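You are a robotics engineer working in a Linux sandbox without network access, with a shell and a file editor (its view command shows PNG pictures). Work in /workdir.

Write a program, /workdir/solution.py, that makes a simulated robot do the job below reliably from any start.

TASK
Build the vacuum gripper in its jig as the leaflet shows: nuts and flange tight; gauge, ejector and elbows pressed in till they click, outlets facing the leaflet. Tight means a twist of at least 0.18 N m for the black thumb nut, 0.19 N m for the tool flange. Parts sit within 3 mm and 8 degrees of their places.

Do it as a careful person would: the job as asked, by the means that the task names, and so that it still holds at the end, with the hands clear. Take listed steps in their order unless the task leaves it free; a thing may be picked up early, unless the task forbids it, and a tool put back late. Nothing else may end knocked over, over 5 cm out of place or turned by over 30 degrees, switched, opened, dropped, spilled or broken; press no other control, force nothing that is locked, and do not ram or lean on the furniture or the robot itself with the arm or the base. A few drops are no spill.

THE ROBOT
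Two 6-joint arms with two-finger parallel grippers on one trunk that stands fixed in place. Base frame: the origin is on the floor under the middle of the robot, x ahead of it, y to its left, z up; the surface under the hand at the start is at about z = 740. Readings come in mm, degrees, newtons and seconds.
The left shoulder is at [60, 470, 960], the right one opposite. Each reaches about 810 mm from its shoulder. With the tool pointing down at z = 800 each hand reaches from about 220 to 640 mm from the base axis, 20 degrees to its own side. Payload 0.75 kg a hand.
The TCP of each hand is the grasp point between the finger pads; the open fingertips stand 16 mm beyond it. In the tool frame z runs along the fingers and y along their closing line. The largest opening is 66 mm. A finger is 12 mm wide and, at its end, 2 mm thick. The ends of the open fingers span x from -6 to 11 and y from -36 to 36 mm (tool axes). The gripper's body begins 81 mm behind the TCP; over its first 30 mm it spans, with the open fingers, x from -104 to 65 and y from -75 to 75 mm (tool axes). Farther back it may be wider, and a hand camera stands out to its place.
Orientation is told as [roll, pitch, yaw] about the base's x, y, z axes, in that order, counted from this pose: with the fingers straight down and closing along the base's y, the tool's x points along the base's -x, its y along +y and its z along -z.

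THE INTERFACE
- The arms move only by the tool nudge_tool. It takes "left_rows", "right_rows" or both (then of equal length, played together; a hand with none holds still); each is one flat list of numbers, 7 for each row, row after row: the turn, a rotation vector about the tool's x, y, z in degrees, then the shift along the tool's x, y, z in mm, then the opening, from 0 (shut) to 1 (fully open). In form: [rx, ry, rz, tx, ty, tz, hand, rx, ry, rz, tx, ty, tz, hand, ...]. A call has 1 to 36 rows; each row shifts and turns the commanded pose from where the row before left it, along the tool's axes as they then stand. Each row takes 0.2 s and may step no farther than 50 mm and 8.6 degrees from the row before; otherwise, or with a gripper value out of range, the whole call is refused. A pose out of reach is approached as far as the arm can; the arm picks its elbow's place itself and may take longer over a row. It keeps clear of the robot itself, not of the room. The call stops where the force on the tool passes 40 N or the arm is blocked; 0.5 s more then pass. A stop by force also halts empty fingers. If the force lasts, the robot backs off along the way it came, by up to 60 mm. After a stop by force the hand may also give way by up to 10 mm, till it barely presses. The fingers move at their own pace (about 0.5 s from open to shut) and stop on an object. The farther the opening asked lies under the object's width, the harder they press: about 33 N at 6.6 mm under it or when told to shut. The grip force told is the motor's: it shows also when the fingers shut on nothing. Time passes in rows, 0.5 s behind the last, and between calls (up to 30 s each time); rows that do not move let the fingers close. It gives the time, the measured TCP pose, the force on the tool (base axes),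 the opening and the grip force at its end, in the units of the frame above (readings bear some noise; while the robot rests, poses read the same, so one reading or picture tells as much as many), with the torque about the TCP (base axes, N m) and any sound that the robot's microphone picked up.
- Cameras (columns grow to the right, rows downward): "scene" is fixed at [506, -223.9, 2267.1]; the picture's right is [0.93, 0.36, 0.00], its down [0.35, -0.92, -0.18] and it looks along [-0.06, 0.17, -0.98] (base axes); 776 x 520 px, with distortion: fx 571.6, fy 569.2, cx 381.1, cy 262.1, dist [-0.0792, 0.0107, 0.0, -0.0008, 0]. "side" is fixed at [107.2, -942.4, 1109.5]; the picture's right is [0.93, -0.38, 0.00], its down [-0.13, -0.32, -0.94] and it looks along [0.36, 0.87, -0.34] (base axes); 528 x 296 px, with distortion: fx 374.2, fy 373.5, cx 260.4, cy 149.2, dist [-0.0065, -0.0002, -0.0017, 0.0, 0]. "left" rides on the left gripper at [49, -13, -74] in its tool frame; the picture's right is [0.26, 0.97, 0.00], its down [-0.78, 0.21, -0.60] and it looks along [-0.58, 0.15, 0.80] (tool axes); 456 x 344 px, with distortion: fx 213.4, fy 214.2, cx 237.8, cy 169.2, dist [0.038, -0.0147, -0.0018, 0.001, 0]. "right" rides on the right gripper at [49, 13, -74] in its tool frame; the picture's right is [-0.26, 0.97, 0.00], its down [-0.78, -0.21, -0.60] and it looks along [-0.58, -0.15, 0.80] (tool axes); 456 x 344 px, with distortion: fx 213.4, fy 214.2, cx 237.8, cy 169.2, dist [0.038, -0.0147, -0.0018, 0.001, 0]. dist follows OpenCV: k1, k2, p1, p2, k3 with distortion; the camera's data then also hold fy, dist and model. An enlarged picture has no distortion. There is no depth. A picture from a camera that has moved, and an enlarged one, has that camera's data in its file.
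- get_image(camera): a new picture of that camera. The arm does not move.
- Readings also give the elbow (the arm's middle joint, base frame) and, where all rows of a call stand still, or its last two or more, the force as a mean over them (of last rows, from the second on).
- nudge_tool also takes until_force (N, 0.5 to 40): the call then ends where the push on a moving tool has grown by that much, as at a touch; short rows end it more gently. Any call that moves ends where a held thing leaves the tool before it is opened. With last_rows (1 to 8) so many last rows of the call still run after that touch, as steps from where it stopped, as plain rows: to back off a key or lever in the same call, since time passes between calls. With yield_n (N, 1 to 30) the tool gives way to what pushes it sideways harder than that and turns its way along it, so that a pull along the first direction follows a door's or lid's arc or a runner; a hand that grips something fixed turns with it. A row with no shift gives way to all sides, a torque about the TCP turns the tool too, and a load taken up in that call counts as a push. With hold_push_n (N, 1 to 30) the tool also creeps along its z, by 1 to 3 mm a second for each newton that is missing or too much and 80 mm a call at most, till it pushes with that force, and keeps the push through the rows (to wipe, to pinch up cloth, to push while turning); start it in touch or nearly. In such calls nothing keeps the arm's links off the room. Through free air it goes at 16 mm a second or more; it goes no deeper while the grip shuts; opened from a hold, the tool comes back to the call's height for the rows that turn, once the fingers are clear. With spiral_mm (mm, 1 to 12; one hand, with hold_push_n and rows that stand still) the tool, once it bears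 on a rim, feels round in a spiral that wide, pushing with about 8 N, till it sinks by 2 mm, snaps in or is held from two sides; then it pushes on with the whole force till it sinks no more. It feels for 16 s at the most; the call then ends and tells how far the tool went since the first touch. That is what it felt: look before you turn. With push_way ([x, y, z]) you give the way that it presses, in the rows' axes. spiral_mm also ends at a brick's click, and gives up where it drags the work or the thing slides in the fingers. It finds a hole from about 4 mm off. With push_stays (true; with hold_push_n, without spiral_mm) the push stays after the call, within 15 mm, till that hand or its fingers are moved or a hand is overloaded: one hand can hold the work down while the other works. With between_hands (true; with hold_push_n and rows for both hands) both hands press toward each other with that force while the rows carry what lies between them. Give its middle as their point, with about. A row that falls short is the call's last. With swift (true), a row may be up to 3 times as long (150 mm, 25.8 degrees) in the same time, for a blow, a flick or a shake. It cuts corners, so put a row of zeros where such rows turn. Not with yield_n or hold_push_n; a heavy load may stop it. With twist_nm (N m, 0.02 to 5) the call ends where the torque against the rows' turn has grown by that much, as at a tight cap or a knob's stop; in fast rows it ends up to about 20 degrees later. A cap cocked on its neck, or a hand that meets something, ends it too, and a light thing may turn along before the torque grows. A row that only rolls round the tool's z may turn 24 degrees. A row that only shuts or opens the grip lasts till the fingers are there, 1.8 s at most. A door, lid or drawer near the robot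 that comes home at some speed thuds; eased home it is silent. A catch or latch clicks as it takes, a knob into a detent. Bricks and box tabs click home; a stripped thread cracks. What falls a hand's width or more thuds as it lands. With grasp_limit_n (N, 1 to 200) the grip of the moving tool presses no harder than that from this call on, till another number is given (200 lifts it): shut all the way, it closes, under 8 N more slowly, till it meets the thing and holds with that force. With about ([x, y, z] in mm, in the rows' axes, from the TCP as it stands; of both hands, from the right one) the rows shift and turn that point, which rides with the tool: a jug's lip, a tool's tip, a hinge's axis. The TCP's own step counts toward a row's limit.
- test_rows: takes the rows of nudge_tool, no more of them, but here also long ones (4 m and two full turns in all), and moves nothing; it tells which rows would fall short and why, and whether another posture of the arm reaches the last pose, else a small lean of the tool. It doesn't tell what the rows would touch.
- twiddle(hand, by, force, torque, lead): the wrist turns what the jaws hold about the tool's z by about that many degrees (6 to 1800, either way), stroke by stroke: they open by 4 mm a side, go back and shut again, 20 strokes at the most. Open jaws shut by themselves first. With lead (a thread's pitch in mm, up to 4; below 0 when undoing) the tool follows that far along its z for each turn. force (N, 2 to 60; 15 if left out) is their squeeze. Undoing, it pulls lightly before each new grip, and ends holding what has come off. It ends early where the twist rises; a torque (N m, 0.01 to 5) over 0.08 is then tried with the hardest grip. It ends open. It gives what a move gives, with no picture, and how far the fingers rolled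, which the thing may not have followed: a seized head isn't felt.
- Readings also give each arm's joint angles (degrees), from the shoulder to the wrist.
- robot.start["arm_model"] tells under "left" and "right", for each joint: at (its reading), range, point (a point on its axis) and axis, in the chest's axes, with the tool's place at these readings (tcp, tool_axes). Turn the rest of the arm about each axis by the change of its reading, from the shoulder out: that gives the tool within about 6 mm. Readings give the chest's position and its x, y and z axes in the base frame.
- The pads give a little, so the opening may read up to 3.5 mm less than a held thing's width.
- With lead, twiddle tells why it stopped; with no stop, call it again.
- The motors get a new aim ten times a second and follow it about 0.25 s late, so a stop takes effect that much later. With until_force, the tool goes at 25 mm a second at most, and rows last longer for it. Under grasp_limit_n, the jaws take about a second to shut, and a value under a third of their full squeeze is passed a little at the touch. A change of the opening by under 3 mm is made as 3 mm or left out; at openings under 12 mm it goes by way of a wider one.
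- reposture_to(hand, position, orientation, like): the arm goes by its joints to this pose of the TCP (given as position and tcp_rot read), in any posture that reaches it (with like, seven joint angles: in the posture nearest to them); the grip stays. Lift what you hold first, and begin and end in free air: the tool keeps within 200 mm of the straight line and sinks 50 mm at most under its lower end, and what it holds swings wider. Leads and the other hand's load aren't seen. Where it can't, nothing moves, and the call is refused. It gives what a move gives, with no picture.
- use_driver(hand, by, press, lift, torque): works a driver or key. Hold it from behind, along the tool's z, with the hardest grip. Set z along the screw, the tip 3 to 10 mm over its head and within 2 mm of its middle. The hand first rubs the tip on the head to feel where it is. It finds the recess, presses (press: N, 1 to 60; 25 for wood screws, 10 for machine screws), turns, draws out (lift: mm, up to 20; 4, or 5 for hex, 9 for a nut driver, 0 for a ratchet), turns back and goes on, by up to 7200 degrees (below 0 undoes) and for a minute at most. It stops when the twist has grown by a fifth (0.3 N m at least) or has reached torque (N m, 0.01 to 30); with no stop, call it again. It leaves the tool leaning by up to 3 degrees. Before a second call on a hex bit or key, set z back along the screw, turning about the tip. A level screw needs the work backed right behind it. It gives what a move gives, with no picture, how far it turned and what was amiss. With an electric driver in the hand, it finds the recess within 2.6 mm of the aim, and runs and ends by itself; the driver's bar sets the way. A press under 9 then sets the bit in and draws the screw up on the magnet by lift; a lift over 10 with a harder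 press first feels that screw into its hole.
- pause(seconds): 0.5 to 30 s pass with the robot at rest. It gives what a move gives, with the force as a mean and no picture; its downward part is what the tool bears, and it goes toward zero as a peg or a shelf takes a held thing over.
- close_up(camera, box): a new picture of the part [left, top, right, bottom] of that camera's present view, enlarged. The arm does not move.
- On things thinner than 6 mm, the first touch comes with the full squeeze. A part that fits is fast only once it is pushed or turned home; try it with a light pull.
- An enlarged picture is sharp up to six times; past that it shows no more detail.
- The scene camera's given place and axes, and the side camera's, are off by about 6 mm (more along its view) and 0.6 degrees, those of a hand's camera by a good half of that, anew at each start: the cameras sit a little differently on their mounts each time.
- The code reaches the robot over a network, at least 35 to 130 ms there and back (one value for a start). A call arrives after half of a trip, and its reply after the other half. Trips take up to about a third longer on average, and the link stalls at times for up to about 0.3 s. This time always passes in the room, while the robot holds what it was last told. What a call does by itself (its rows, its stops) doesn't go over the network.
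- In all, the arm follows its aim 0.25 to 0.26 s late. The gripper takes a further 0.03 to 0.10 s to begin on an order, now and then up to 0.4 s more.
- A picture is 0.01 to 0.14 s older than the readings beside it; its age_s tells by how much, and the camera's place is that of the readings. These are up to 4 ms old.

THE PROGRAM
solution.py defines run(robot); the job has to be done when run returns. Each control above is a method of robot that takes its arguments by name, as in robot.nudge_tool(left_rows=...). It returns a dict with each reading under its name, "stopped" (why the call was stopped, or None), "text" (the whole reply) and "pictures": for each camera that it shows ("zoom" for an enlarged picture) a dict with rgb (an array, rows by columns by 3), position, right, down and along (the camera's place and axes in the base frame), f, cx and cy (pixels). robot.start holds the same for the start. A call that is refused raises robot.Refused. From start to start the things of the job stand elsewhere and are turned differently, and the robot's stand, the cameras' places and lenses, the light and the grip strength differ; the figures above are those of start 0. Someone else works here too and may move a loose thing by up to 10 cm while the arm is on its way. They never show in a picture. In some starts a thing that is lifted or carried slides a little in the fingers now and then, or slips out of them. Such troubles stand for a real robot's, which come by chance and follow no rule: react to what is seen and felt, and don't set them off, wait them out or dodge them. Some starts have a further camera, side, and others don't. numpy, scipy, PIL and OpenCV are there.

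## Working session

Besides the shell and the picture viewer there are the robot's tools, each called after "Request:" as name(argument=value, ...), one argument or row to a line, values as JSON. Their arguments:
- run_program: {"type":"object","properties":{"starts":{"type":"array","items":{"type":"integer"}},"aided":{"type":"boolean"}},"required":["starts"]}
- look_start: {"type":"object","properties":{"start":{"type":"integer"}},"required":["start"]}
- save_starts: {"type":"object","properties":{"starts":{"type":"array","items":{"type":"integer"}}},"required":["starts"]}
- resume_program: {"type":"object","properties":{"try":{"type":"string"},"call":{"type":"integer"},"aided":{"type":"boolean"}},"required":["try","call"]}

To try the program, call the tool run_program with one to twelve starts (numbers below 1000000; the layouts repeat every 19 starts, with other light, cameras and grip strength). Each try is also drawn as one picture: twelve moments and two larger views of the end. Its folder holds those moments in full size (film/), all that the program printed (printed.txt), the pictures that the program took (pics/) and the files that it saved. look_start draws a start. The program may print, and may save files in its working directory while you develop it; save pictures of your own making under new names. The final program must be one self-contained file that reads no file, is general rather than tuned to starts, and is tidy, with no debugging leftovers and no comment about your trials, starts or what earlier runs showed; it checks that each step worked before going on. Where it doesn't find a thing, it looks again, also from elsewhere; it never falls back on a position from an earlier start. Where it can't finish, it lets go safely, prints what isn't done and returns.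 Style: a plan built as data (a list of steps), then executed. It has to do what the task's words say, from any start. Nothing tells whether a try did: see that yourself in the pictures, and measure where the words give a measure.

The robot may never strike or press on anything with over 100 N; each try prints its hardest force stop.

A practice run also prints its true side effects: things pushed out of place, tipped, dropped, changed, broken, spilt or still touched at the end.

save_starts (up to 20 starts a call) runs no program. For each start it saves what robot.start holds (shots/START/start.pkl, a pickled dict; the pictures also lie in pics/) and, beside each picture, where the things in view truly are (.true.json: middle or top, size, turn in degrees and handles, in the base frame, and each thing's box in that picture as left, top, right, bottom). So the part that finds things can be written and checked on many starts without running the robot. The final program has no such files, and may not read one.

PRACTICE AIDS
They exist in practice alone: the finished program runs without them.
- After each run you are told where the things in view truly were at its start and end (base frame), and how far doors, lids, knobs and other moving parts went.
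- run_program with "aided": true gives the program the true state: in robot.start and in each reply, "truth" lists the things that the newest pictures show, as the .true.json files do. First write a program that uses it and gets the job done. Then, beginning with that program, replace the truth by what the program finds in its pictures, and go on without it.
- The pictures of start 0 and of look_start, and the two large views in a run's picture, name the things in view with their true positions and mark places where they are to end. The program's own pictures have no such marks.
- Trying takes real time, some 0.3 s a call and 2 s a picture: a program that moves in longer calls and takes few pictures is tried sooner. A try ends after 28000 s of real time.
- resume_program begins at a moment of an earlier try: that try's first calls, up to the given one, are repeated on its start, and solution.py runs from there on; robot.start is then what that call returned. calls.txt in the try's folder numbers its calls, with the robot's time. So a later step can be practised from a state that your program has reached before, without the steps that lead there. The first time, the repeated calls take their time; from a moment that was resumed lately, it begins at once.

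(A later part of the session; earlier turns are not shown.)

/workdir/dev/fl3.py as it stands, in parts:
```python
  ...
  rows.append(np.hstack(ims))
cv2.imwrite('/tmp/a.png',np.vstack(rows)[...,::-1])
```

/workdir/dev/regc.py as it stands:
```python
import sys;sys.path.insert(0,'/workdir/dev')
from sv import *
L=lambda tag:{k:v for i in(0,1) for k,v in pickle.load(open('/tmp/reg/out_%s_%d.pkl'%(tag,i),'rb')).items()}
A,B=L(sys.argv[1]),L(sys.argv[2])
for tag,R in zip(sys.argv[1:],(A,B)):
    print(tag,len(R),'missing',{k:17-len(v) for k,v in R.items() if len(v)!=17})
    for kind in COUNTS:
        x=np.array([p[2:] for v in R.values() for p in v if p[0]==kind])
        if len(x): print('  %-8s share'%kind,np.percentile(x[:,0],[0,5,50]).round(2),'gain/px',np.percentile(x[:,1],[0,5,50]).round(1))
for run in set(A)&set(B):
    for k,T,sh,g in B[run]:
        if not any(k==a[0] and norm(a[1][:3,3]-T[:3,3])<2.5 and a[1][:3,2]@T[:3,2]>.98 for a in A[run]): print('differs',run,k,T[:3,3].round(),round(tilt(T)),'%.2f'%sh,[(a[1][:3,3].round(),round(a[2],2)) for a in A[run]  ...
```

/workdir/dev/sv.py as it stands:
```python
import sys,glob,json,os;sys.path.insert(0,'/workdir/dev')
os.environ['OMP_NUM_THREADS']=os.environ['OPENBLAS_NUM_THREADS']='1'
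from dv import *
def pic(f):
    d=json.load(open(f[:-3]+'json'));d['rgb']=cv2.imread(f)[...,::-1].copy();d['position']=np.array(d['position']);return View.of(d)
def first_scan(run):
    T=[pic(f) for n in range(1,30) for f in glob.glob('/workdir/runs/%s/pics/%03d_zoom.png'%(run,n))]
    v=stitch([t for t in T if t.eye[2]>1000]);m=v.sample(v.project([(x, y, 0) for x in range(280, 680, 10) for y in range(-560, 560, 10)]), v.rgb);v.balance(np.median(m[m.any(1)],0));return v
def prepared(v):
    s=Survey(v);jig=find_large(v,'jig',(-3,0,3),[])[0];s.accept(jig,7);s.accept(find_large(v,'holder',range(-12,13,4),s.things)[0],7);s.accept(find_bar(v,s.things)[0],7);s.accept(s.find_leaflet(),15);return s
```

Request:
run_program(
  starts=[247,248,249,250,251,252,253,254,255,256,257,258],
)

```text
start 247: the program ran to its end; ended at 2785 s after 1757 calls; force stops 0; side effects: none; picture: runs/049_start247/film.png
truly, at the start (base frame, mm): suction plunger middle [691.0, 283.0, 788.0], turned -151.0 degrees; blue spring middle [530.0, 293.0, 756.0], turned -170.0 degrees; suction plunger middle [437.0, 322.0, 788.0], turned 93.0 degrees; blue spring middle [430.0, 544.0, 756.0], turned 105.0 degrees; suction plunger middle [317.0, 191.0, 788.0], turned 164.0 degrees; blue spring middle [313.0, 358.0, 756.0], turned 104.0 degrees; suction plunger middle [258.0, 477.0, 788.0], turned -143.0 degrees; blue spring middle [539.0, 496.0, 756.0], turned -169.0 degrees; vacuum bar middle [542.0, 51.0, 750.0], turned -87.0 degrees; black thumb nut middle [603.0, -385.0, 747.0], turned -18.0 degrees; black thumb nut middle [546.0, -385.0, 747.0], turned -170.0 degrees; black thumb nut middle [238.0, -98.0, 747.0], turned -14.0 degrees; black thumb nut middle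 [329.0, -146.0, 747.0], turned 163.0 degrees; tool flange middle [323.0, 95.0, 766.0], turned 61.0 degrees; vacuum gauge middle [261.0, -397.0, 763.0], turned 18.0 degrees; vacuum ejector middle [485.0, -184.0, 750.0], turned -41.0 degrees
truly, at the end (base frame, mm): suction plunger middle [421.0, 186.0, 796.0], turned -92.0 degrees; blue spring middle [421.0, 185.0, 792.0], turned -64.0 degrees; suction plunger middle [419.0, 5.0, 796.0], turned -2.0 degrees; blue spring middle [420.0, 5.0, 792.0], turned 15.0 degrees; suction plunger middle [420.0, 95.0, 796.0], turned -2.0 degrees; blue spring middle [419.0, -86.0, 792.0], turned -8.0 degrees; suction plunger middle [419.0, -86.0, 796.0], turned -2.0 degrees; blue spring middle [420.0, 95.0, 792.0], turned -46.0 degrees; vacuum bar middle [420.0, 50.0, 818.0], turned -90.0 degrees; black thumb nut middle [419.0, -86.0, 835.0], turned -113.0 degrees; black thumb nut middle [419.0, 5.0, 835.0], turned 127.0 degrees; black thumb nut middle [420.0, 95.0, 835.0], turned 147.0 degrees; black thumb nut middle [421.0, 186.0, 835.0], turned -96.0 degrees; tool flange middle [420.0, 50.0, 842.0], turned 69.0 degrees; vacuum gauge middle [421.0, 140.0, 839.0], turned -103.0 degrees; vacuum ejector middle [431.0, -41.0, 836.0], turned -90.0 degrees
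The vacuum gripper is built.

start 248: the program ran to its end; ended at 3111 s after 2031 calls; force stops 0; side effects: none; picture: runs/049_start248/film.png
truly, at the start (base frame, mm): suction plunger middle [309.0, -67.0, 788.0], turned 126.0 degrees; blue spring middle [290.0, 303.0, 756.0], turned -87.0 degrees; suction plunger middle [317.0, 450.0, 788.0], turned -147.0 degrees; blue spring middle [596.0, -137.0, 756.0], turned 36.0 degrees; suction plunger middle [558.0, 338.0, 788.0], turned -78.0 degrees; blue spring middle [291.0, 371.0, 756.0], turned -128.0 degrees; suction plunger middle [339.0, 108.0, 788.0], turned 83.0 degrees; blue spring middle [471.0, 44.0, 756.0], turned -178.0 degrees; vacuum bar middle [526.0, 7.0, 750.0], turned -89.0 degrees; black thumb nut middle [284.0, -260.0, 747.0], turned -87.0 degrees; black thumb nut middle [541.0, -236.0, 747.0], turned -98.0 degrees; black thumb nut middle [489.0, -565.0, 747.0], turned 73.0 degrees; black thumb nut middle [252.0, -350.0, 747.0], turned -85.0 degrees; tool flange middle [248.0, -158.0, 766.0], turned 74.0 degrees; vacuum gauge middle [338.0, -587.0, 763.0], turned 130.0 degrees; vacuum ejector middle [334.0, -326.0, 750.0], turned -54.0 degrees
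truly, at the end (base frame, mm): suction plunger middle [420.0, -95.0, 796.0], turned -90.0 degrees; blue spring middle [420.0, -5.0, 792.0], turned 69.0 degrees; suction plunger middle [420.0, 86.0, 796.0], turned 89.0 degrees; blue spring middle [420.0, -94.0, 792.0], turned -49.0 degrees; suction plunger middle [421.0, -5.0, 796.0], turned -178.0 degrees; blue spring middle [420.0, -186.0, 792.0], turned -118.0 degrees; suction plunger middle [421.0, -186.0, 796.0], turned -1.0 degrees; blue spring middle [420.0, 85.0, 792.0], turned 153.0 degrees; vacuum bar middle [420.0, -50.0, 818.0], turned -90.0 degrees; black thumb nut middle [421.0, -186.0, 835.0], turned -125.0 degrees; black thumb nut middle [420.0, -95.0, 835.0], turned -140.0 degrees; black thumb nut middle [421.0, -5.0, 835.0], turned -1.0 degrees; black thumb nut middle [420.0, 86.0, 835.0], turned 48.0 degrees; tool flange middle [420.0, -50.0, 842.0], turned 64.0 degrees; vacuum gauge middle [420.0, 40.0, 839.0], turned 115.0 degrees; vacuum ejector middle [431.0, -141.0, 836.0], turned -90.0 degrees
place the spring at -45 mm: the spring is not where it was
The vacuum gripper is built.

start 249: the program ran to its end; ended at 3038 s after 2013 calls; force stops 0; side effects: none; picture: runs/049_start249/film.png
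truly, at the start (base frame, mm): suction plunger middle [561.0, 532.0, 788.0], turned -99.0 degrees; blue spring middle [491.0, 307.0, 756.0], turned 20.0 degrees; suction plunger middle [302.0, 551.0, 788.0], turned -38.0 degrees; blue spring middle [286.0, 425.0, 756.0], turned -148.0 degrees; suction plunger middle [327.0, 70.0, 788.0], turned -127.0 degrees; blue spring middle [584.0, 375.0, 756.0], turned -155.0 degrees; suction plunger middle [345.0, 372.0, 788.0], turned -105.0 degrees; blue spring middle [254.0, 299.0, 756.0], turned -156.0 degrees; vacuum bar middle [566.0, 63.0, 750.0], turned -81.0 degrees; black thumb nut middle [311.0, -43.0, 747.0], turned -96.0 degrees; black thumb nut middle [241.0, -65.0, 747.0], turned -154.0 degrees; black thumb nut middle [266.0, -246.0, 747.0], turned 120.0 degrees; black thumb nut middle [330.0, -303.0, 747.0], turned 150.0 degrees; tool flange middle [313.0, -128.0, 766.0], turned -48.0 degrees; vacuum gauge middle [615.0, -246.0, 763.0], turned 92.0 degrees; vacuum ejector middle [575.0, -405.0, 750.0], turned 77.0 degrees
truly, at the end (base frame, mm): suction plunger middle [421.0, 5.0, 796.0], turned 179.0 degrees; blue spring middle [421.0, 95.0, 792.0], turned 21.0 degrees; suction plunger middle [421.0, 186.0, 796.0], turned -92.0 degrees; blue spring middle [419.0, -86.0, 792.0], turned -28.0 degrees; suction plunger middle [421.0, 95.0, 796.0], turned -92.0 degrees; blue spring middle [421.0, 185.0, 792.0], turned -146.0 degrees; suction plunger middle [419.0, -86.0, 796.0], turned 88.0 degrees; blue spring middle [420.0, 5.0, 792.0], turned 8.0 degrees; vacuum bar middle [420.0, 50.0, 818.0], turned -90.0 degrees; black thumb nut middle [421.0, 5.0, 835.0], turned -158.0 degrees; black thumb nut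 middle [421.0, 95.0, 835.0], turned -67.0 degrees; black thumb nut middle [421.0, 186.0, 835.0], turned -124.0 degrees; black thumb nut middle [419.0, -86.0, 835.0], turned 100.0 degrees; tool flange middle [420.0, 50.0, 842.0], turned 95.0 degrees; vacuum gauge middle [421.0, 141.0, 839.0], turned 34.0 degrees; vacuum ejector middle [431.0, -41.0, 836.0], turned -91.0 degrees
place the spring at -45 mm: the spring is not where it was
The vacuum gripper is built.

start 250: the program ran to its end; ended at 2832 s after 1899 calls; force stops 0; side effects: none; picture: runs/049_start250/film.png
truly, at the start (base frame, mm): suction plunger middle [562.0, 332.0, 788.0], turned 174.0 degrees; blue spring middle [383.0, 433.0, 756.0], turned 44.0 degrees; suction plunger middle [285.0, 565.0, 788.0], turned 13.0 degrees; blue spring middle [417.0, 577.0, 756.0], turned -33.0 degrees; suction plunger middle [528.0, 496.0, 788.0], turned 158.0 degrees; blue spring middle [335.0, 292.0, 756.0], turned 54.0 degrees; suction plunger middle [296.0, 458.0, 788.0], turned 65.0 degrees; blue spring middle [320.0, 381.0, 756.0], turned 45.0 degrees; vacuum bar middle [574.0, 96.0, 750.0], turned -82.0 degrees; black thumb nut middle [534.0, -424.0, 747.0], turned -126.0 degrees; black thumb nut middle [312.0, 185.0, 747.0], turned 84.0 degrees; black thumb nut middle [245.0, -321.0, 747.0], turned 151.0 degrees; black thumb nut middle [425.0, -439.0, 747.0], turned 61.0 degrees; tool flange middle [279.0, -162.0, 766.0], turned 110.0 degrees; vacuum gauge middle [289.0, -234.0, 763.0], turned 91.0 degrees; vacuum ejector middle [283.0, -40.0, 750.0], turned 107.0 degrees
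truly, at the end (base frame, mm): suction plunger middle [420.0, 55.0, 796.0], turned 88.0 degrees; blue spring middle [421.0, 145.0, 792.0], turned 157.0 degrees; suction plunger middle [421.0, 236.0, 796.0], turned -92.0 degrees; blue spring middle [420.0, -36.0, 792.0], turned -40.0 degrees; suction plunger middle [420.0, 145.0, 796.0], turned 88.0 degrees; blue spring middle [421.0, 55.0, 792.0], turned 142.0 degrees; suction plunger middle [420.0, -36.0, 796.0], turned 179.0 degrees; blue spring middle [421.0, 236.0, 792.0], turned 154.0 degrees; vacuum bar middle [421.0, 101.0, 818.0], turned -90.0 degrees; black thumb nut middle [420.0, 145.0, 835.0], turned 171.0 degrees; black thumb nut middle [420.0, 55.0, 835.0], turned 60.0 degrees; black thumb nut middle [421.0, 236.0, 835.0], turned 133.0 degrees; black thumb nut middle [420.0, -36.0, 835.0], turned 11.0 degrees; tool flange middle [421.0, 101.0, 842.0], turned -102.0 degrees; vacuum gauge middle [421.0, 191.0, 839.0], turned 63.0 degrees; vacuum ejector middle [431.0, 10.0, 836.0], turned -89.0 degrees
place the ejector at -90 mm: the ejector is not held as planned
The vacuum gripper is built.

start 251: the program ran to its end; ended at 3174 s after 2018 calls; force stops 0; side effects: none; picture: runs/049_start251/film.png
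truly, at the start (base frame, mm): suction plunger middle [510.0, 539.0, 788.0], turned 4.0 degrees; blue spring middle [510.0, 299.0, 756.0], turned 168.0 degrees; suction plunger middle [628.0, 421.0, 788.0], turned -11.0 degrees; blue spring middle [336.0, 127.0, 756.0], turned -44.0 degrees; suction plunger middle [335.0, 466.0, 788.0], turned 131.0 degrees; blue spring middle [292.0, 243.0, 756.0], turned -86.0 degrees; suction plunger middle [426.0, 394.0, 788.0], turned 38.0 degrees; blue spring middle [646.0, 320.0, 756.0], turned 173.0 degrees; vacuum bar middle [558.0, 50.0, 750.0], turned -94.0 degrees; black thumb nut middle [255.0, -308.0, 747.0], turned -56.0 degrees; black thumb nut middle [291.0, 16.0, 747.0], turned -1.0 degrees; black thumb nut middle [281.0, -76.0, 747.0], turned 14.0 degrees; black thumb nut middle [260.0, -399.0, 747.0], turned 38.0 degrees; tool flange middle [446.0, -436.0, 766.0], turned -152.0 degrees; vacuum gauge middle [339.0, -69.0, 763.0], turned -180.0 degrees; vacuum ejector middle [317.0, -331.0, 750.0], turned 51.0 degrees
truly, at the end (base frame, mm): suction plunger middle [420.0, 95.0, 796.0], turned -92.0 degrees; blue spring middle [419.0, -86.0, 792.0], turned -92.0 degrees; suction plunger middle [419.0, -86.0, 796.0], turned -2.0 degrees; blue spring middle [419.0, 4.0, 792.0], turned -94.0 degrees; suction plunger middle [421.0, 186.0, 796.0], turned 88.0 degrees; blue spring middle [420.0, 96.0, 792.0], turned -136.0 degrees; suction plunger middle [420.0, 5.0, 796.0], turned 88.0 degrees; blue spring middle [421.0, 186.0, 792.0], turned 63.0 degrees; vacuum bar middle [420.0, 50.0, 818.0], turned -91.0 degrees; black thumb nut middle [419.0, -86.0, 835.0], turned 45.0 degrees; black thumb nut middle [420.0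, 5.0, 835.0], turned -127.0 degrees; black thumb nut middle [420.0, 95.0, 835.0], turned -49.0 degrees; black thumb nut middle [421.0, 186.0, 835.0], turned -72.0 degrees; tool flange middle [420.0, 50.0, 842.0], turned -143.0 degrees; vacuum gauge middle [421.0, 140.0, 839.0], turned 165.0 degrees; vacuum ejector middle [430.0, -40.0, 836.0], turned -90.0 degrees
place the elbow at +177 mm: the elbow is not where it was
The vacuum gripper is built.

start 252: the program ran to its end; ended at 2893 s after 1829 calls; force stops 0; side effects: none; picture: runs/049_start252/film.png
truly, at the start (base frame, mm): suction plunger middle [283.0, 239.0, 788.0], turned -52.0 degrees; blue spring middle [289.0, 323.0, 756.0], turned 27.0 degrees; suction plunger middle [383.0, 595.0, 788.0], turned 169.0 degrees; blue spring middle [359.0, 417.0, 756.0], turned 148.0 degrees; suction plunger middle [260.0, 464.0, 788.0], turned -9.0 degrees; blue spring middle [363.0, 473.0, 756.0], turned -12.0 degrees; suction plunger middle [548.0, 344.0, 788.0], turned -101.0 degrees; blue spring middle [243.0, 625.0, 756.0], turned -121.0 degrees; vacuum bar middle [440.0, 157.0, 750.0], turned 93.0 degrees; black thumb nut middle [209.0, -87.0, 747.0], turned -36.0 degrees; black thumb nut middle [539.0, -218.0, 747.0], turned -17.0 degrees; black thumb nut middle [272.0, -176.0, 747.0], turned 167.0 degrees; black thumb nut middle [203.0, -254.0, 747.0], turned -51.0 degrees; tool flange middle [225.0, 137.0, 766.0], turned 38.0 degrees; vacuum gauge middle [315.0, -77.0, 763.0], turned -79.0 degrees; vacuum ejector middle [232.0, 18.0, 750.0], turned 23.0 degrees
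truly, at the end (base frame, mm): suction plunger middle [370.0, 105.0, 796.0], turned -2.0 degrees; blue spring middle [370.0, 14.0, 792.0], turned -127.0 degrees; suction plunger middle [370.0, 195.0, 796.0], turned 88.0 degrees; blue spring middle [370.0, 105.0, 792.0], turned 67.0 degrees; suction plunger middle [369.0, 14.0, 796.0], turned 178.0 degrees; blue spring middle [370.0, 195.0, 792.0], turned -103.0 degrees; suction plunger middle [371.0, 286.0, 796.0], turned 88.0 degrees; blue spring middle [371.0, 286.0, 792.0], turned -66.0 degrees; vacuum bar middle [371.0, 150.0, 818.0], turned -90.0 degrees; black thumb nut middle [370.0, 195.0, 835.0], turned -9.0 degrees; black thumb nut middle [370.0, 105.0, 835.0], turned -94.0 degrees; black thumb nut middle [369.0, 14.0, 835.0], turned 13.0 degrees; black thumb nut middle [371.0, 286.0, 835.0], turned 171.0 degrees; tool flange middle [371.0, 150.0, 842.0], turned 123.0 degrees; vacuum gauge middle [371.0, 241.0, 839.0], turned -154.0 degrees; vacuum ejector middle [381.0, 60.0, 836.0], turned -91.0 degrees
place the plunger at -45 mm: the hand met something
place the spring at -135 mm: the spring is not held as planned
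The vacuum gripper is built.

start 253: the program ran to its end; ended at 3524 s after 2282 calls; force stops 0; side effects: none; picture: runs/049_start253/film.png
truly, at the start (base frame, mm): suction plunger middle [516.0, 259.0, 788.0], turned -84.0 degrees; blue spring middle [699.0, 416.0, 756.0], turned -132.0 degrees; suction plunger middle [367.0, 87.0, 788.0], turned 24.0 degrees; blue spring middle [580.0, 370.0, 756.0], turned 107.0 degrees; suction plunger middle [395.0, -5.0, 788.0], turned -37.0 degrees; blue spring middle [406.0, 266.0, 756.0], turned 84.0 degrees; suction plunger middle [479.0, 402.0, 788.0], turned 49.0 degrees; blue spring middle [496.0, 332.0, 756.0], turned 102.0 degrees; vacuum bar middle [586.0, 55.0, 750.0], turned -90.0 degrees; black thumb nut middle [288.0, -310.0, 747.0], turned 111.0 degrees; black thumb nut middle [693.0, -379.0, 747.0], turned -130.0 degrees; black thumb nut middle [379.0, -387.0, 747.0], turned -90.0 degrees; black thumb nut middle [389.0, -484.0, 747.0], turned 42.0 degrees; tool flange middle [480.0, -503.0, 766.0], turned 159.0 degrees; vacuum gauge middle [719.0, -457.0, 763.0], turned 3.0 degrees; vacuum ejector middle [336.0, -215.0, 750.0], turned 132.0 degrees
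truly, at the end (base frame, mm): suction plunger middle [471.0, 136.0, 796.0], turned -92.0 degrees; blue spring middle [471.0, 135.0, 792.0], turned -97.0 degrees; suction plunger middle [469.0, -136.0, 796.0], turned 88.0 degrees; blue spring middle [469.0, -136.0, 792.0], turned -69.0 degrees; suction plunger middle [471.0, -45.0, 796.0], turned -2.0 degrees; blue spring middle [471.0, -45.0, 792.0], turned 126.0 degrees; suction plunger middle [470.0, 45.0, 796.0], turned 88.0 degrees; blue spring middle [471.0, 45.0, 792.0], turned 112.0 degrees; vacuum bar middle [470.0, 0.0, 818.0], turned -90.0 degrees; black thumb nut middle [470.0, 45.0, 835.0], turned 36.0 degrees; black thumb nut middle [471.0, 136.0, 835.0], turned -42.0 degrees; black thumb nut middle [469.0, -136.0, 835.0], turned -107.0 degrees; black thumb nut middle [471.0, -45.0, 835.0], turned 173.0 degrees; tool flange middle [470.0, 0.0, 842.0], turned 139.0 degrees; vacuum gauge middle [471.0, 90.0, 839.0], turned 79.0 degrees; vacuum ejector middle [481.0, -91.0, 836.0], turned -91.0 degrees
The vacuum gripper is built.

start 254: the program ran to its end; ended at 3114 s after 2004 calls; force stops 0; side effects: none; picture: runs/049_start254/film.png
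truly, at the start (base frame, mm): suction plunger middle [550.0, 300.0, 788.0], turned 47.0 degrees; blue spring middle [536.0, 568.0, 756.0], turned -165.0 degrees; suction plunger middle [461.0, 492.0, 788.0], turned 77.0 degrees; blue spring middle [265.0, 203.0, 756.0], turned -1.0 degrees; suction plunger middle [311.0, 404.0, 788.0], turned -102.0 degrees; blue spring middle [399.0, 320.0, 756.0], turned 12.0 degrees; suction plunger middle [460.0, 412.0, 788.0], turned 79.0 degrees; blue spring middle [641.0, 405.0, 756.0], turned 176.0 degrees; vacuum bar middle [578.0, 46.0, 750.0], turned -92.0 degrees; black thumb nut middle [326.0, 91.0, 747.0], turned -21.0 degrees; black thumb nut middle [246.0, -53.0, 747.0], turned 55.0 degrees; black thumb nut middle [316.0, -421.0, 747.0], turned 53.0 degrees; black thumb nut middle [658.0, -232.0, 747.0], turned 92.0 degrees; tool flange middle [411.0, -436.0, 766.0], turned -84.0 degrees; vacuum gauge middle [252.0, -321.0, 763.0], turned 42.0 degrees; vacuum ejector middle [634.0, -344.0, 750.0], turned -139.0 degrees
truly, at the end (base frame, mm): suction plunger middle [421.0, 186.0, 796.0], turned -1.0 degrees; blue spring middle [420.0, 6.0, 792.0], turned -75.0 degrees; suction plunger middle [420.0, 5.0, 796.0], turned -91.0 degrees; blue spring middle [420.0, -86.0, 792.0], turned 105.0 degrees; suction plunger middle [420.0, -86.0, 796.0], turned 89.0 degrees; blue spring middle [421.0, 96.0, 792.0], turned 158.0 degrees; suction plunger middle [421.0, 95.0, 796.0], turned 89.0 degrees; blue spring middle [421.0, 185.0, 792.0], turned 132.0 degrees; vacuum bar middle [421.0, 50.0, 818.0], turned -90.0 degrees; black thumb nut middle [420.0, 5.0, 835.0], turned -51.0 degrees; black thumb nut middle [421.0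, 95.0, 835.0], turned -129.0 degrees; black thumb nut middle [420.0, -86.0, 835.0], turned -143.0 degrees; black thumb nut middle [421.0, 186.0, 835.0], turned 87.0 degrees; tool flange middle [421.0, 50.0, 842.0], turned 36.0 degrees; vacuum gauge middle [421.0, 140.0, 839.0], turned -49.0 degrees; vacuum ejector middle [431.0, -41.0, 836.0], turned -91.0 degrees
The vacuum gripper is built.

start 255: the program ran to its end; ended at 2771 s after 1790 calls; force stops 0; side effects: none; picture: runs/049_start255/film.png
truly, at the start (base frame, mm): suction plunger middle [282.0, 585.0, 788.0], turned -165.0 degrees; blue spring middle [586.0, 152.0, 756.0], turned -127.0 degrees; suction plunger middle [627.0, 436.0, 788.0], turned 130.0 degrees; blue spring middle [330.0, 398.0, 756.0], turned -145.0 degrees; suction plunger middle [523.0, 120.0, 788.0], turned 64.0 degrees; blue spring middle [517.0, 452.0, 756.0], turned 130.0 degrees; suction plunger middle [442.0, 386.0, 788.0], turned 148.0 degrees; blue spring middle [599.0, 208.0, 756.0], turned 3.0 degrees; vacuum bar middle [264.0, 77.0, 750.0], turned 90.0 degrees; black thumb nut middle [321.0, -81.0, 747.0], turned -113.0 degrees; black thumb nut middle [577.0, -47.0, 747.0], turned 115.0 degrees; black thumb nut middle [598.0, -184.0, 747.0], turned 156.0 degrees; black thumb nut middle [270.0, -417.0, 747.0], turned -176.0 degrees; tool flange middle [512.0, 208.0, 766.0], turned 83.0 degrees; vacuum gauge middle [335.0, -308.0, 760.0], turned 90.0 degrees; vacuum ejector middle [479.0, -43.0, 753.0], turned 168.0 degrees
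truly, at the end (base frame, mm): suction plunger middle [420.0, 145.0, 796.0], turned 179.0 degrees; blue spring middle [419.0, 237.0, 792.0], turned 173.0 degrees; suction plunger middle [419.0, 236.0, 796.0], turned -1.0 degrees; blue spring middle [420.0, 145.0, 792.0], turned 96.0 degrees; suction plunger middle [420.0, -35.0, 796.0], turned -1.0 degrees; blue spring middle [422.0, 55.0, 792.0], turned -80.0 degrees; suction plunger middle [421.0, 55.0, 796.0], turned 90.0 degrees; blue spring middle [420.0, -36.0, 792.0], turned -25.0 degrees; vacuum bar middle [420.0, 101.0, 818.0], turned -90.0 degrees; black thumb nut middle [421.0, 55.0, 835.0], turned 158.0 degrees; black thumb nut middle [420.0, 145.0, 835.0], turned 70.0 degrees; black thumb nut middle [420.0, -35.0, 835.0], turned -149.0 degrees; black thumb nut middle [419.0, 236.0, 835.0], turned -13.0 degrees; tool flange middle [420.0, 101.0, 842.0], turned 27.0 degrees; vacuum gauge middle [420.0, 191.0, 839.0], turned 157.0 degrees; vacuum ejector middle [432.0, 10.0, 836.0], turned -89.0 degrees
make room: the elbow is not held as planned
The vacuum gripper is built.

start 256: the program ran to its end; ended at 3130 s after 2154 calls; force stops 0; side effects: none; picture: runs/049_start256/film.png
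truly, at the start (base frame, mm): suction plunger middle [367.0, 126.0, 788.0], turned -69.0 degrees; blue spring middle [587.0, 322.0, 756.0], turned -46.0 degrees; suction plunger middle [422.0, 446.0, 788.0], turned 121.0 degrees; blue spring middle [652.0, 119.0, 756.0], turned 81.0 degrees; suction plunger middle [403.0, 293.0, 788.0], turned -71.0 degrees; blue spring middle [564.0, 257.0, 756.0], turned -109.0 degrees; suction plunger middle [575.0, 385.0, 788.0], turned 117.0 degrees; blue spring middle [523.0, 554.0, 756.0], turned -21.0 degrees; vacuum bar middle [567.0, 25.0, 750.0], turned -95.0 degrees; black thumb nut middle [342.0, -207.0, 747.0], turned 89.0 degrees; black thumb nut middle [353.0, 14.0, 747.0], turned 144.0 degrees; black thumb nut middle [378.0, -260.0, 747.0], turned -10.0 degrees; black thumb nut middle [720.0, -289.0, 747.0], turned -34.0 degrees; tool flange middle [668.0, -111.0, 766.0], turned -138.0 degrees; vacuum gauge middle [379.0, -66.0, 763.0], turned 155.0 degrees; vacuum ejector middle [305.0, -406.0, 750.0], turned -153.0 degrees
truly, at the end (base frame, mm): suction plunger middle [470.0, 95.0, 796.0], turned 88.0 degrees; blue spring middle [469.0, 5.0, 792.0], turned 35.0 degrees; suction plunger middle [471.0, 186.0, 796.0], turned -2.0 degrees; blue spring middle [471.0, 185.0, 792.0], turned 143.0 degrees; suction plunger middle [469.0, -86.0, 796.0], turned 178.0 degrees; blue spring middle [469.0, -86.0, 792.0], turned -70.0 degrees; suction plunger middle [470.0, 5.0, 796.0], turned 89.0 degrees; blue spring middle [471.0, 94.0, 792.0], turned -24.0 degrees; vacuum bar middle [471.0, 49.0, 818.0], turned -90.0 degrees; black thumb nut middle [470.0, 95.0, 835.0], turned -7.0 degrees; black thumb nut middle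 [470.0, 5.0, 835.0], turned 37.0 degrees; black thumb nut middle [469.0, -86.0, 835.0], turned 33.0 degrees; black thumb nut middle [471.0, 186.0, 835.0], turned -97.0 degrees; tool flange middle [471.0, 49.0, 842.0], turned -173.0 degrees; vacuum gauge middle [471.0, 140.0, 839.0], turned -85.0 degrees; vacuum ejector middle [481.0, -41.0, 836.0], turned -91.0 degrees
The vacuum gripper is built.

start 257: the program ran to its end; ended at 2940 s after 1945 calls; force stops 0; side effects: none; picture: runs/049_start257/film.png
truly, at the start (base frame, mm): suction plunger middle [417.0, 275.0, 788.0], turned -126.0 degrees; blue spring middle [227.0, 216.0, 756.0], turned -129.0 degrees; suction plunger middle [369.0, 350.0, 788.0], turned 85.0 degrees; blue spring middle [281.0, 183.0, 756.0], turned -114.0 degrees; suction plunger middle [609.0, 236.0, 788.0], turned 117.0 degrees; blue spring middle [243.0, 329.0, 756.0], turned 113.0 degrees; suction plunger middle [510.0, 394.0, 788.0], turned 140.0 degrees; blue spring middle [362.0, 516.0, 756.0], turned 140.0 degrees; vacuum bar middle [494.0, 25.0, 750.0], turned -105.0 degrees; black thumb nut middle [304.0, -495.0, 747.0], turned 43.0 degrees; black thumb nut middle [603.0, -310.0, 747.0], turned -78.0 degrees; black thumb nut middle [262.0, -171.0, 747.0], turned 84.0 degrees; black thumb nut middle [226.0, -364.0, 747.0], turned -9.0 degrees; tool flange middle [253.0, -294.0, 766.0], turned 165.0 degrees; vacuum gauge middle [511.0, -513.0, 763.0], turned 161.0 degrees; vacuum ejector middle [242.0, -56.0, 750.0], turned 77.0 degrees
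truly, at the end (base frame, mm): suction plunger middle [370.0, -136.0, 796.0], turned -91.0 degrees; blue spring middle [369.0, -136.0, 792.0], turned -72.0 degrees; suction plunger middle [370.0, -45.0, 796.0], turned 89.0 degrees; blue spring middle [371.0, -45.0, 792.0], turned -8.0 degrees; suction plunger middle [370.0, 136.0, 796.0], turned 88.0 degrees; blue spring middle [370.0, 136.0, 792.0], turned -129.0 degrees; suction plunger middle [370.0, 45.0, 796.0], turned 88.0 degrees; blue spring middle [370.0, 45.0, 792.0], turned -71.0 degrees; vacuum bar middle [370.0, 0.0, 818.0], turned -90.0 degrees; black thumb nut middle [370.0, 45.0, 835.0], turned -101.0 degrees; black thumb nut middle [370.0, -45.0, 835.0], turned -7.0 degrees; black thumb nut middle [370.0, -136.0, 835.0], turned 28.0 degrees; black thumb nut middle [370.0, 136.0, 835.0], turned -101.0 degrees; tool flange middle [370.0, 0.0, 842.0], turned -84.0 degrees; vacuum gauge middle [371.0, 91.0, 839.0], turned -65.0 degrees; vacuum ejector middle [381.0, -90.0, 836.0], turned -90.0 degrees
make room: the hand met something
The vacuum gripper is built.

start 258: the program ran to its end; ended at 3582 s after 2177 calls; force stops 0; side effects: none; picture: runs/049_start258/film.png
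truly, at the start (base frame, mm): suction plunger middle [658.0, 160.0, 788.0], turned 61.0 degrees; blue spring middle [590.0, 96.0, 756.0], turned 68.0 degrees; suction plunger middle [465.0, 256.0, 788.0], turned 56.0 degrees; blue spring middle [385.0, 5.0, 756.0], turned -139.0 degrees; suction plunger middle [649.0, 291.0, 788.0], turned -86.0 degrees; blue spring middle [673.0, 455.0, 756.0], turned -5.0 degrees; suction plunger middle [510.0, 427.0, 788.0], turned 1.0 degrees; blue spring middle [382.0, 79.0, 756.0], turned -17.0 degrees; vacuum bar middle [646.0, -140.0, 750.0], turned 93.0 degrees; black thumb nut middle [294.0, 6.0, 747.0], turned -78.0 degrees; black thumb nut middle [339.0, -520.0, 747.0], turned 9.0 degrees; black thumb nut middle [367.0, -214.0, 747.0], turned -92.0 degrees; black thumb nut middle [311.0, -135.0, 747.0], turned 61.0 degrees; tool flange middle [547.0, -102.0, 766.0], turned 61.0 degrees; vacuum gauge middle [320.0, -291.0, 760.0], turned -94.0 degrees; vacuum ejector middle [565.0, -521.0, 750.0], turned -4.0 degrees
truly, at the end (base frame, mm): suction plunger middle [471.0, 136.0, 796.0], turned 88.0 degrees; blue spring middle [471.0, 136.0, 792.0], turned 66.0 degrees; suction plunger middle [471.0, -45.0, 796.0], turned 89.0 degrees; blue spring middle [470.0, -45.0, 792.0], turned -51.0 degrees; suction plunger middle [469.0, -136.0, 796.0], turned -92.0 degrees; blue spring middle [470.0, -136.0, 792.0], turned -22.0 degrees; suction plunger middle [471.0, 45.0, 796.0], turned -2.0 degrees; blue spring middle [471.0, 45.0, 792.0], turned -16.0 degrees; vacuum bar middle [470.0, 0.0, 818.0], turned -90.0 degrees; black thumb nut middle [471.0, 45.0, 835.0], turned 160.0 degrees; black thumb nut middle [469.0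, -136.0, 835.0], turned 80.0 degrees; black thumb nut middle [471.0, 136.0, 835.0], turned -5.0 degrees; black thumb nut middle [471.0, -45.0, 835.0], turned 104.0 degrees; tool flange middle [470.0, 0.0, 842.0], turned -40.0 degrees; vacuum gauge middle [471.0, 91.0, 839.0], turned 167.0 degrees; vacuum ejector middle [480.0, -91.0, 836.0], turned -92.0 degrees
place the bar at +0 mm: the hand met something
The vacuum gripper is built.
```

```bash
cd /workdir
python3 dev/regc.py n3 n4; ls runs/049_start252 runs/049_start252/film; for s in 252 257 258; do grep -n -i "stop" runs/049_start$s/calls.txt | grep -v -i "twist" | cut -c1-260 | head -5; done; cat dev/cs.py; cat dev/pp.py
```

```text
n3 60 missing {'040_start138': 1, '046_start228': 1, '037_start138': 1}
  plunger  share [0.71 0.85 0.93] gain/px [12.9 13.8 15.7]
  spring   share [0.82 0.86 0.94] gain/px [11.3 12.8 15.4]
  nut      share [0.8  0.86 0.95] gain/px [ 2.5  5.  10. ]
  flange   share [0.51 0.69 0.78] gain/px [ 0.8  3.9 13.3]
  gauge    share [0.57 0.64 1.  ] gain/px [11.4 12.3 16.5]
  ejector  share [0.69 0.81 0.9 ] gain/px [ 7.4  9.5 14.8]
  elbow    share [0.48 0.59 0.73] gain/px [ 8.1 10.6 15. ]
n4 60 missing {}
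  plunger  share [0.71 0.85 0.93] gain/px [12.9 13.8 15.7]
  spring   share [0.82 0.86 0.94] gain/px [11.3 12.8 15.4]
  nut      share [0.8  0.86 0.95] gain/px [ 2.5  5.  10. ]
  flange   share [0.51 0.69 0.78] gain/px [ 0.8  3.9 13.3]
  gauge    share [0.57 0.64 1.  ] gain/px [ 7.9 11.4 16.5]
  ejector  share [0.69 0.81 0.9 ] gain/px [ 7.4  9.5 14.8]
  elbow    share [0.48 0.59 0.73] gain/px [ 8.1 10.6 15. ]
differs 040_start138 gauge [325. -68.   0.] 0 1.00 []
differs 046_start228 gauge [ 261. -396.    0.] 0 0.99 []
differs 037_start138 gauge [325. -68.   0.] 0 1.00 []
runs/049_start252:
calls.txt
film
film.png
pics
printed.txt
solution.py

runs/049_start252/film:
00_0s.png
01_73s.png
02_151s.png
03_266s.png
04_412s.png
05_634s.png
06_982s.png
07_1212s.png
08_1501s.png
09_1865s.png
10_2432s.png
11_2893s.png
import sys
# calls before each survey of a standalone try
d='/workdir/runs/%s/'%sys.argv[1];L=[l.split() for l in open(d+'calls.txt')];n=int(sys.argv[2])
for i in range(30,len(L)-6):
    if all(l[3]=='close_up' for l in L[i:i+6]) and L[i-1][3]!='close_up':
        print('survey at',L[i][0],':',' '.join('%s:%.1f%s'%(b[0],float(b[1])-float(a[1]),'' if b[3]=='nudge_tool' else b[3][0]) for a,b in zip(L[i-n-1:i],L[i-n:i])))
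import sys,glob,cv2;sys.path.insert(0,'/workdir/dev')
from plt import grid
ims=[]
for a in sys.argv[1:]:
    if not a.isdigit(): d=glob.glob('/workdir/runs/%s'%a.rstrip(':'))[0];continue
    f=glob.glob('%s/pics/%s_*.png'%(d,a.zfill(3)))[0];im=cv2.resize(cv2.imread(f),(456,344),interpolation=cv2.INTER_AREA)
    cv2.putText(im,a,(4,18),0,.6,(0,255,255),2);ims.append(im[...,::-1])
n=len(ims);w=456 if n<=9 else 340
grid([cv2.resize(i,(w,w*344//456),interpolation=cv2.INTER_AREA) for i in ims],min(n,3 if n<=9 else 4),'/tmp/sh.png')
```

View /workdir/runs/049_start258/film.png

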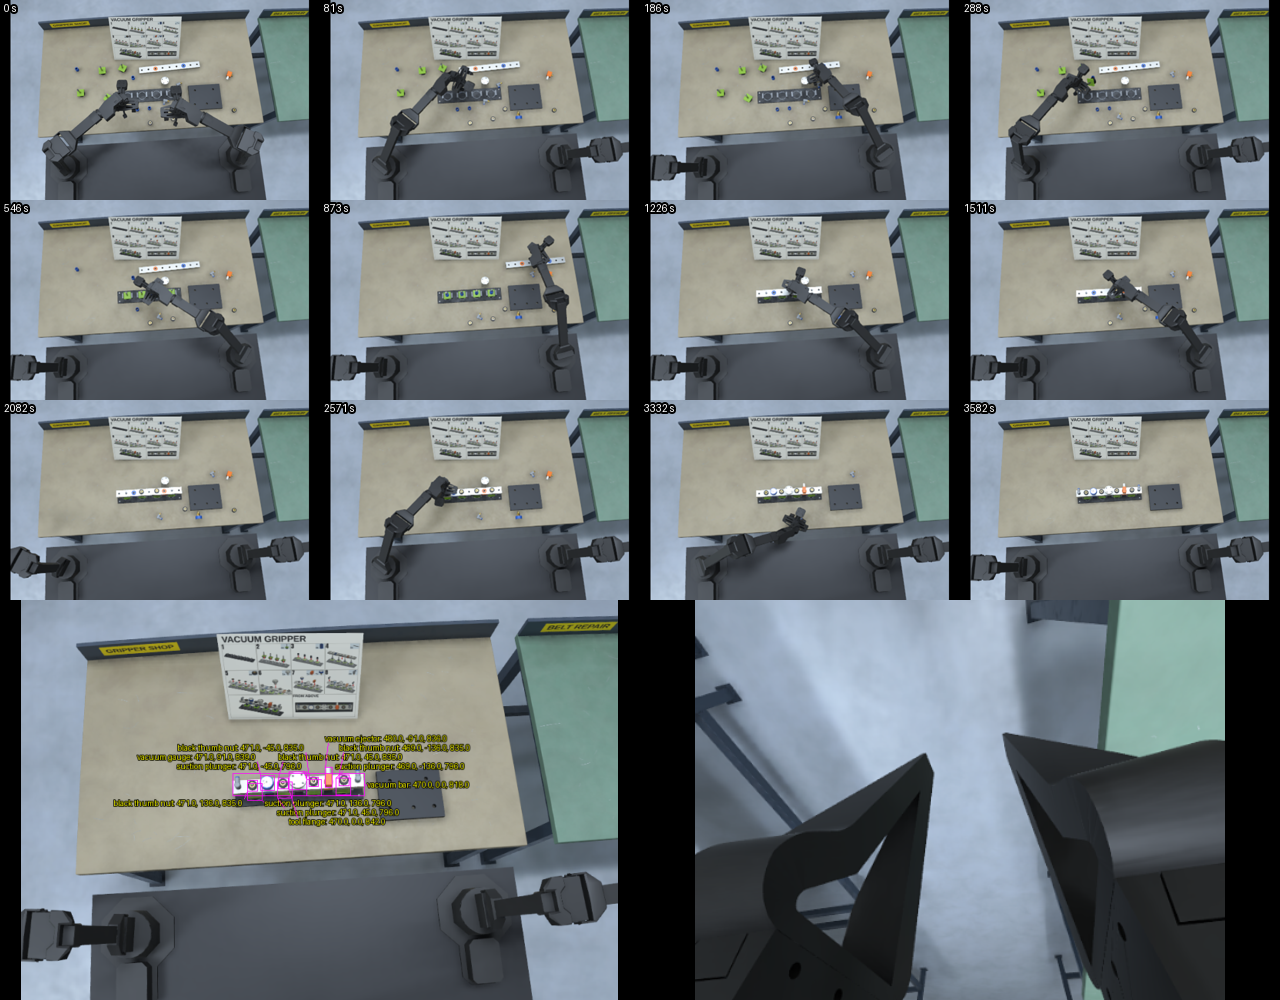

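```bash
cd /workdir; python3 - <<'E'
import glob,cv2,numpy as np,re
ims=[]
for s in range(247,259):
    d='runs/049_start%d'%s
    fs=sorted(glob.glob(d+'/pics/*.png'),key=lambda f:int(re.findall(r'pics/(\d+)_',f)[0]))
    wide=[f for f in fs if not f.endswith('zoom.png')]
    a=cv2.imread(wide[-1]);a=cv2.resize(a,(456,344));cv2.putText(a,'%d %s'%(s,wide[-1].split('/')[-1]),(4,18),0,.6,(0,255,255),2);ims.append(a)
cv2.imwrite('/tmp/a.png',np.vstack([np.hstack(ims[i:i+4]) for i in (0,4,8)]))
print(cv2.imread(sorted(glob.glob('runs/049_start258/film/*'))[-1]).shape)
E
head -3 runs/049_start252/calls.txt; for s in 252 257 258; do python3 dev/cs.py 049_start$s 14; done
```

```text
(400, 640, 3)
1 6.0 s nudge_tool
2 13.1 s nudge_tool
3 20.1 s nudge_tool
survey at 118 : 104:0.8 105:0.9 106:0.8 107:0.8 108:0.8 109:0.8 110:0.9 111:1.0 112:1.4 113:0.1c 114:2.0 115:1.2 116:1.0 117:5.7
survey at 428 : 414:4.3 415:0.1c 416:1.6 417:0.9 418:0.8 419:0.8 420:0.8 421:0.9 422:0.8 423:1.1 424:1.4 425:1.2 426:1.0 427:7.3
survey at 84 : 70:0.8 71:0.8 72:0.8 73:0.8 74:0.8 75:0.8 76:1.9 77:1.4 78:0.1c 79:2.5 80:1.4 81:1.0 82:7.0 83:1.2
survey at 598 : 584:0.8 585:0.9 586:0.9 587:0.8 588:0.8 589:0.9 590:1.5 591:1.9 592:0.2c 593:2.0 594:1.2 595:1.0 596:7.1 597:6.3
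```

View /tmp/a.png

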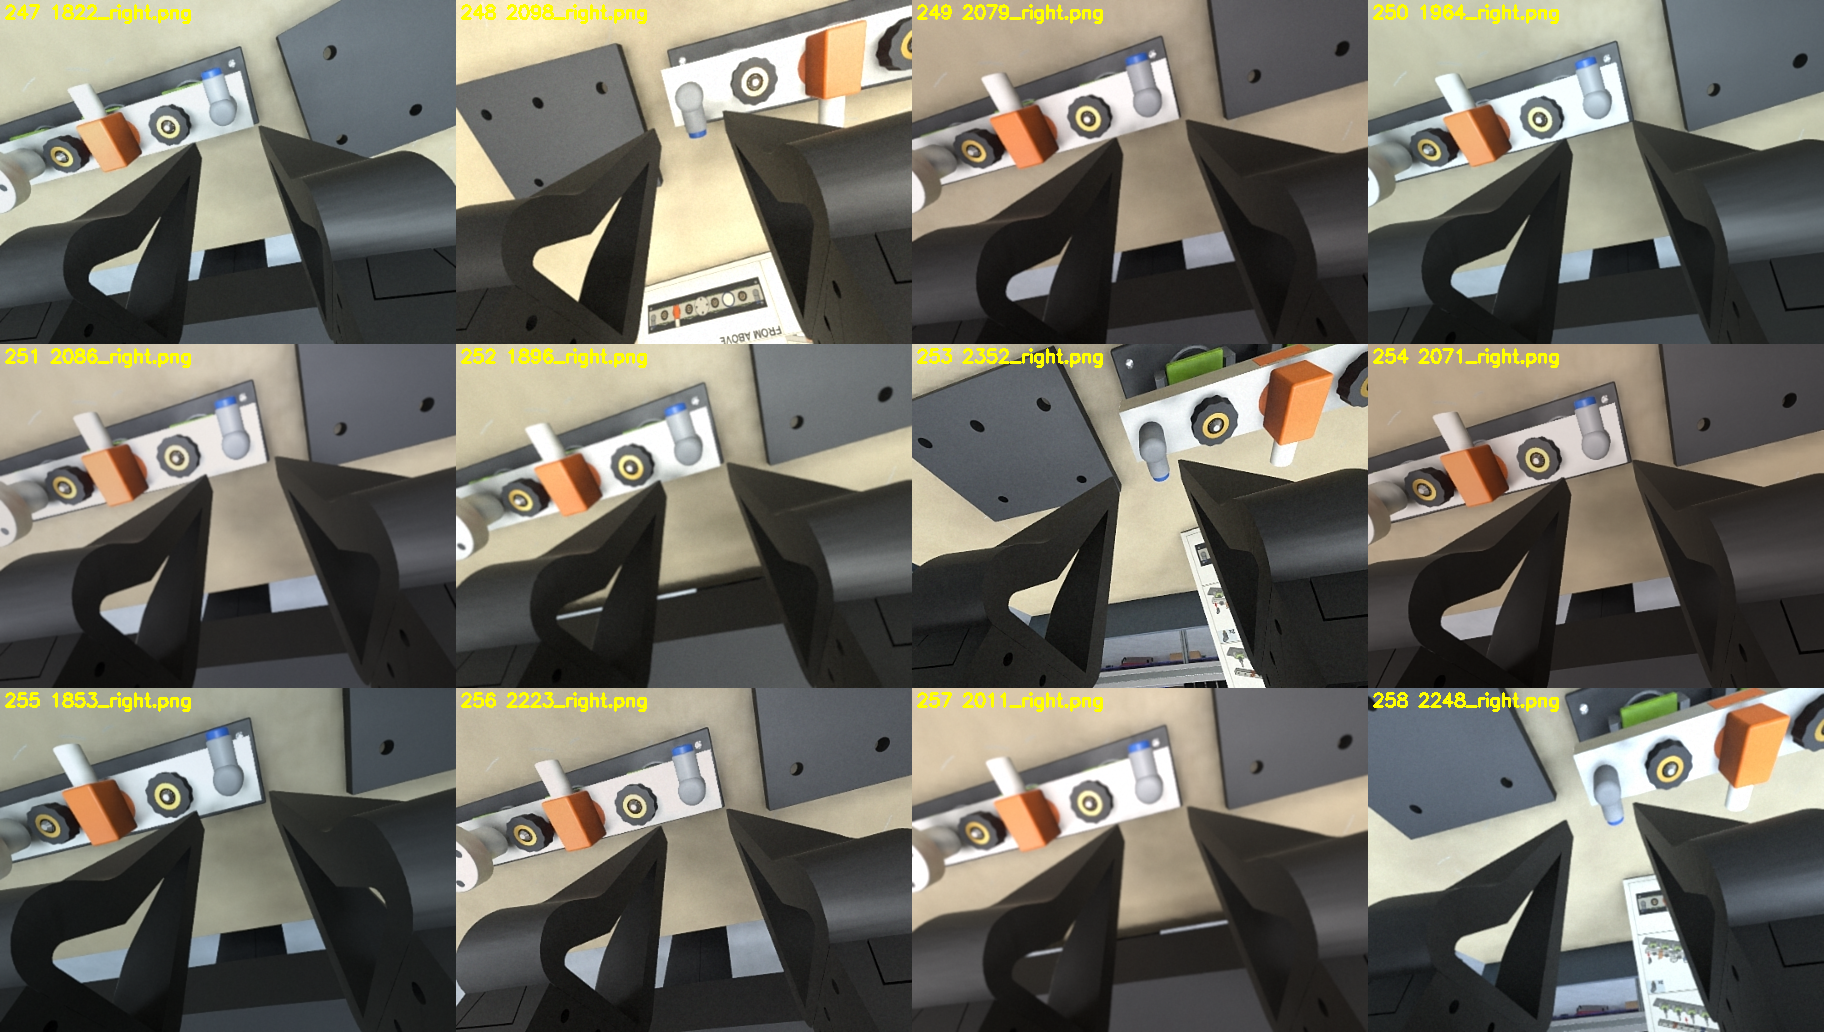

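```bash
cd /workdir; for s in 248 249 250 251 255; do echo $s; python3 dev/cs.py 049_start$s 10; done; python3 - <<'E'
import glob,cv2,numpy as np,re
ims=[]
for s in range(247,259):
    d='runs/049_start%d'%s
    fs=sorted(glob.glob(d+'/pics/*_left.png'),key=lambda f:int(re.findall(r'pics/(\d+)_',f)[0]))
    a=cv2.imread(fs[-1]);a=cv2.resize(a,(456,344))[:230];cv2.putText(a,'%d %s'%(s,fs[-1].split('/')[-1]),(4,18),0,.6,(0,255,255),2);ims.append(a)
cv2.imwrite('/tmp/a.png',np.vstack([np.hstack(ims[i:i+4]) for i in (0,4,8)]))
E
ls runs/049_start252/pics | grep png | sed -n 30,60p | tr '\n' ' '
```

```text
248
survey at 311 : 301:1.6 302:0.2g 303:0.3c 304:8.4 305:2.8 306:3.7 307:5.4 308:0.1c 309:7.0 310:5.0
249
survey at 286 : 276:0.8 277:1.2 278:1.2 279:1.6 280:0.2g 281:0.1c 282:5.5 283:0.1c 284:7.1 285:2.6
250
survey at 1466 : 1456:0.8 1457:0.8 1458:0.8 1459:0.8 1460:0.8 1461:1.2 1462:1.0 1463:1.7 1464:7.0 1465:3.6
251
survey at 1583 : 1573:1.2 1574:1.1 1575:1.6 1576:7.0 1577:1.7 1578:3.6 1579:7.2 1580:0.1c 1581:7.2 1582:3.4
255
survey at 108 : 98:0.8 99:0.8 100:0.8 101:0.8 102:0.8 103:1.0 104:1.4 105:1.2 106:1.0 107:7.0
067_right.png 071_right.png 073_right.png 076_right.png 079_zoom.png 093_zoom.png 097_zoom.png 1059_left.png 1060_left.png 1061_zoom.png 1068_zoom.png 1075_zoom.png 1078_zoom.png 1093_zoom.png 1106_zoom.png 1110_zoom.png 1112_left.png 1127_left.png 1128_zoom.png 1130_left.png 120_zoom.png 1225_left.png 1226_left.png 1227_zoom.png 1229_zoom.png 1238_zoom.png 1240_zoom.png 1242_left.png 1258_zoom.png 1271_zoom.png 1284_zoom.png 
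```

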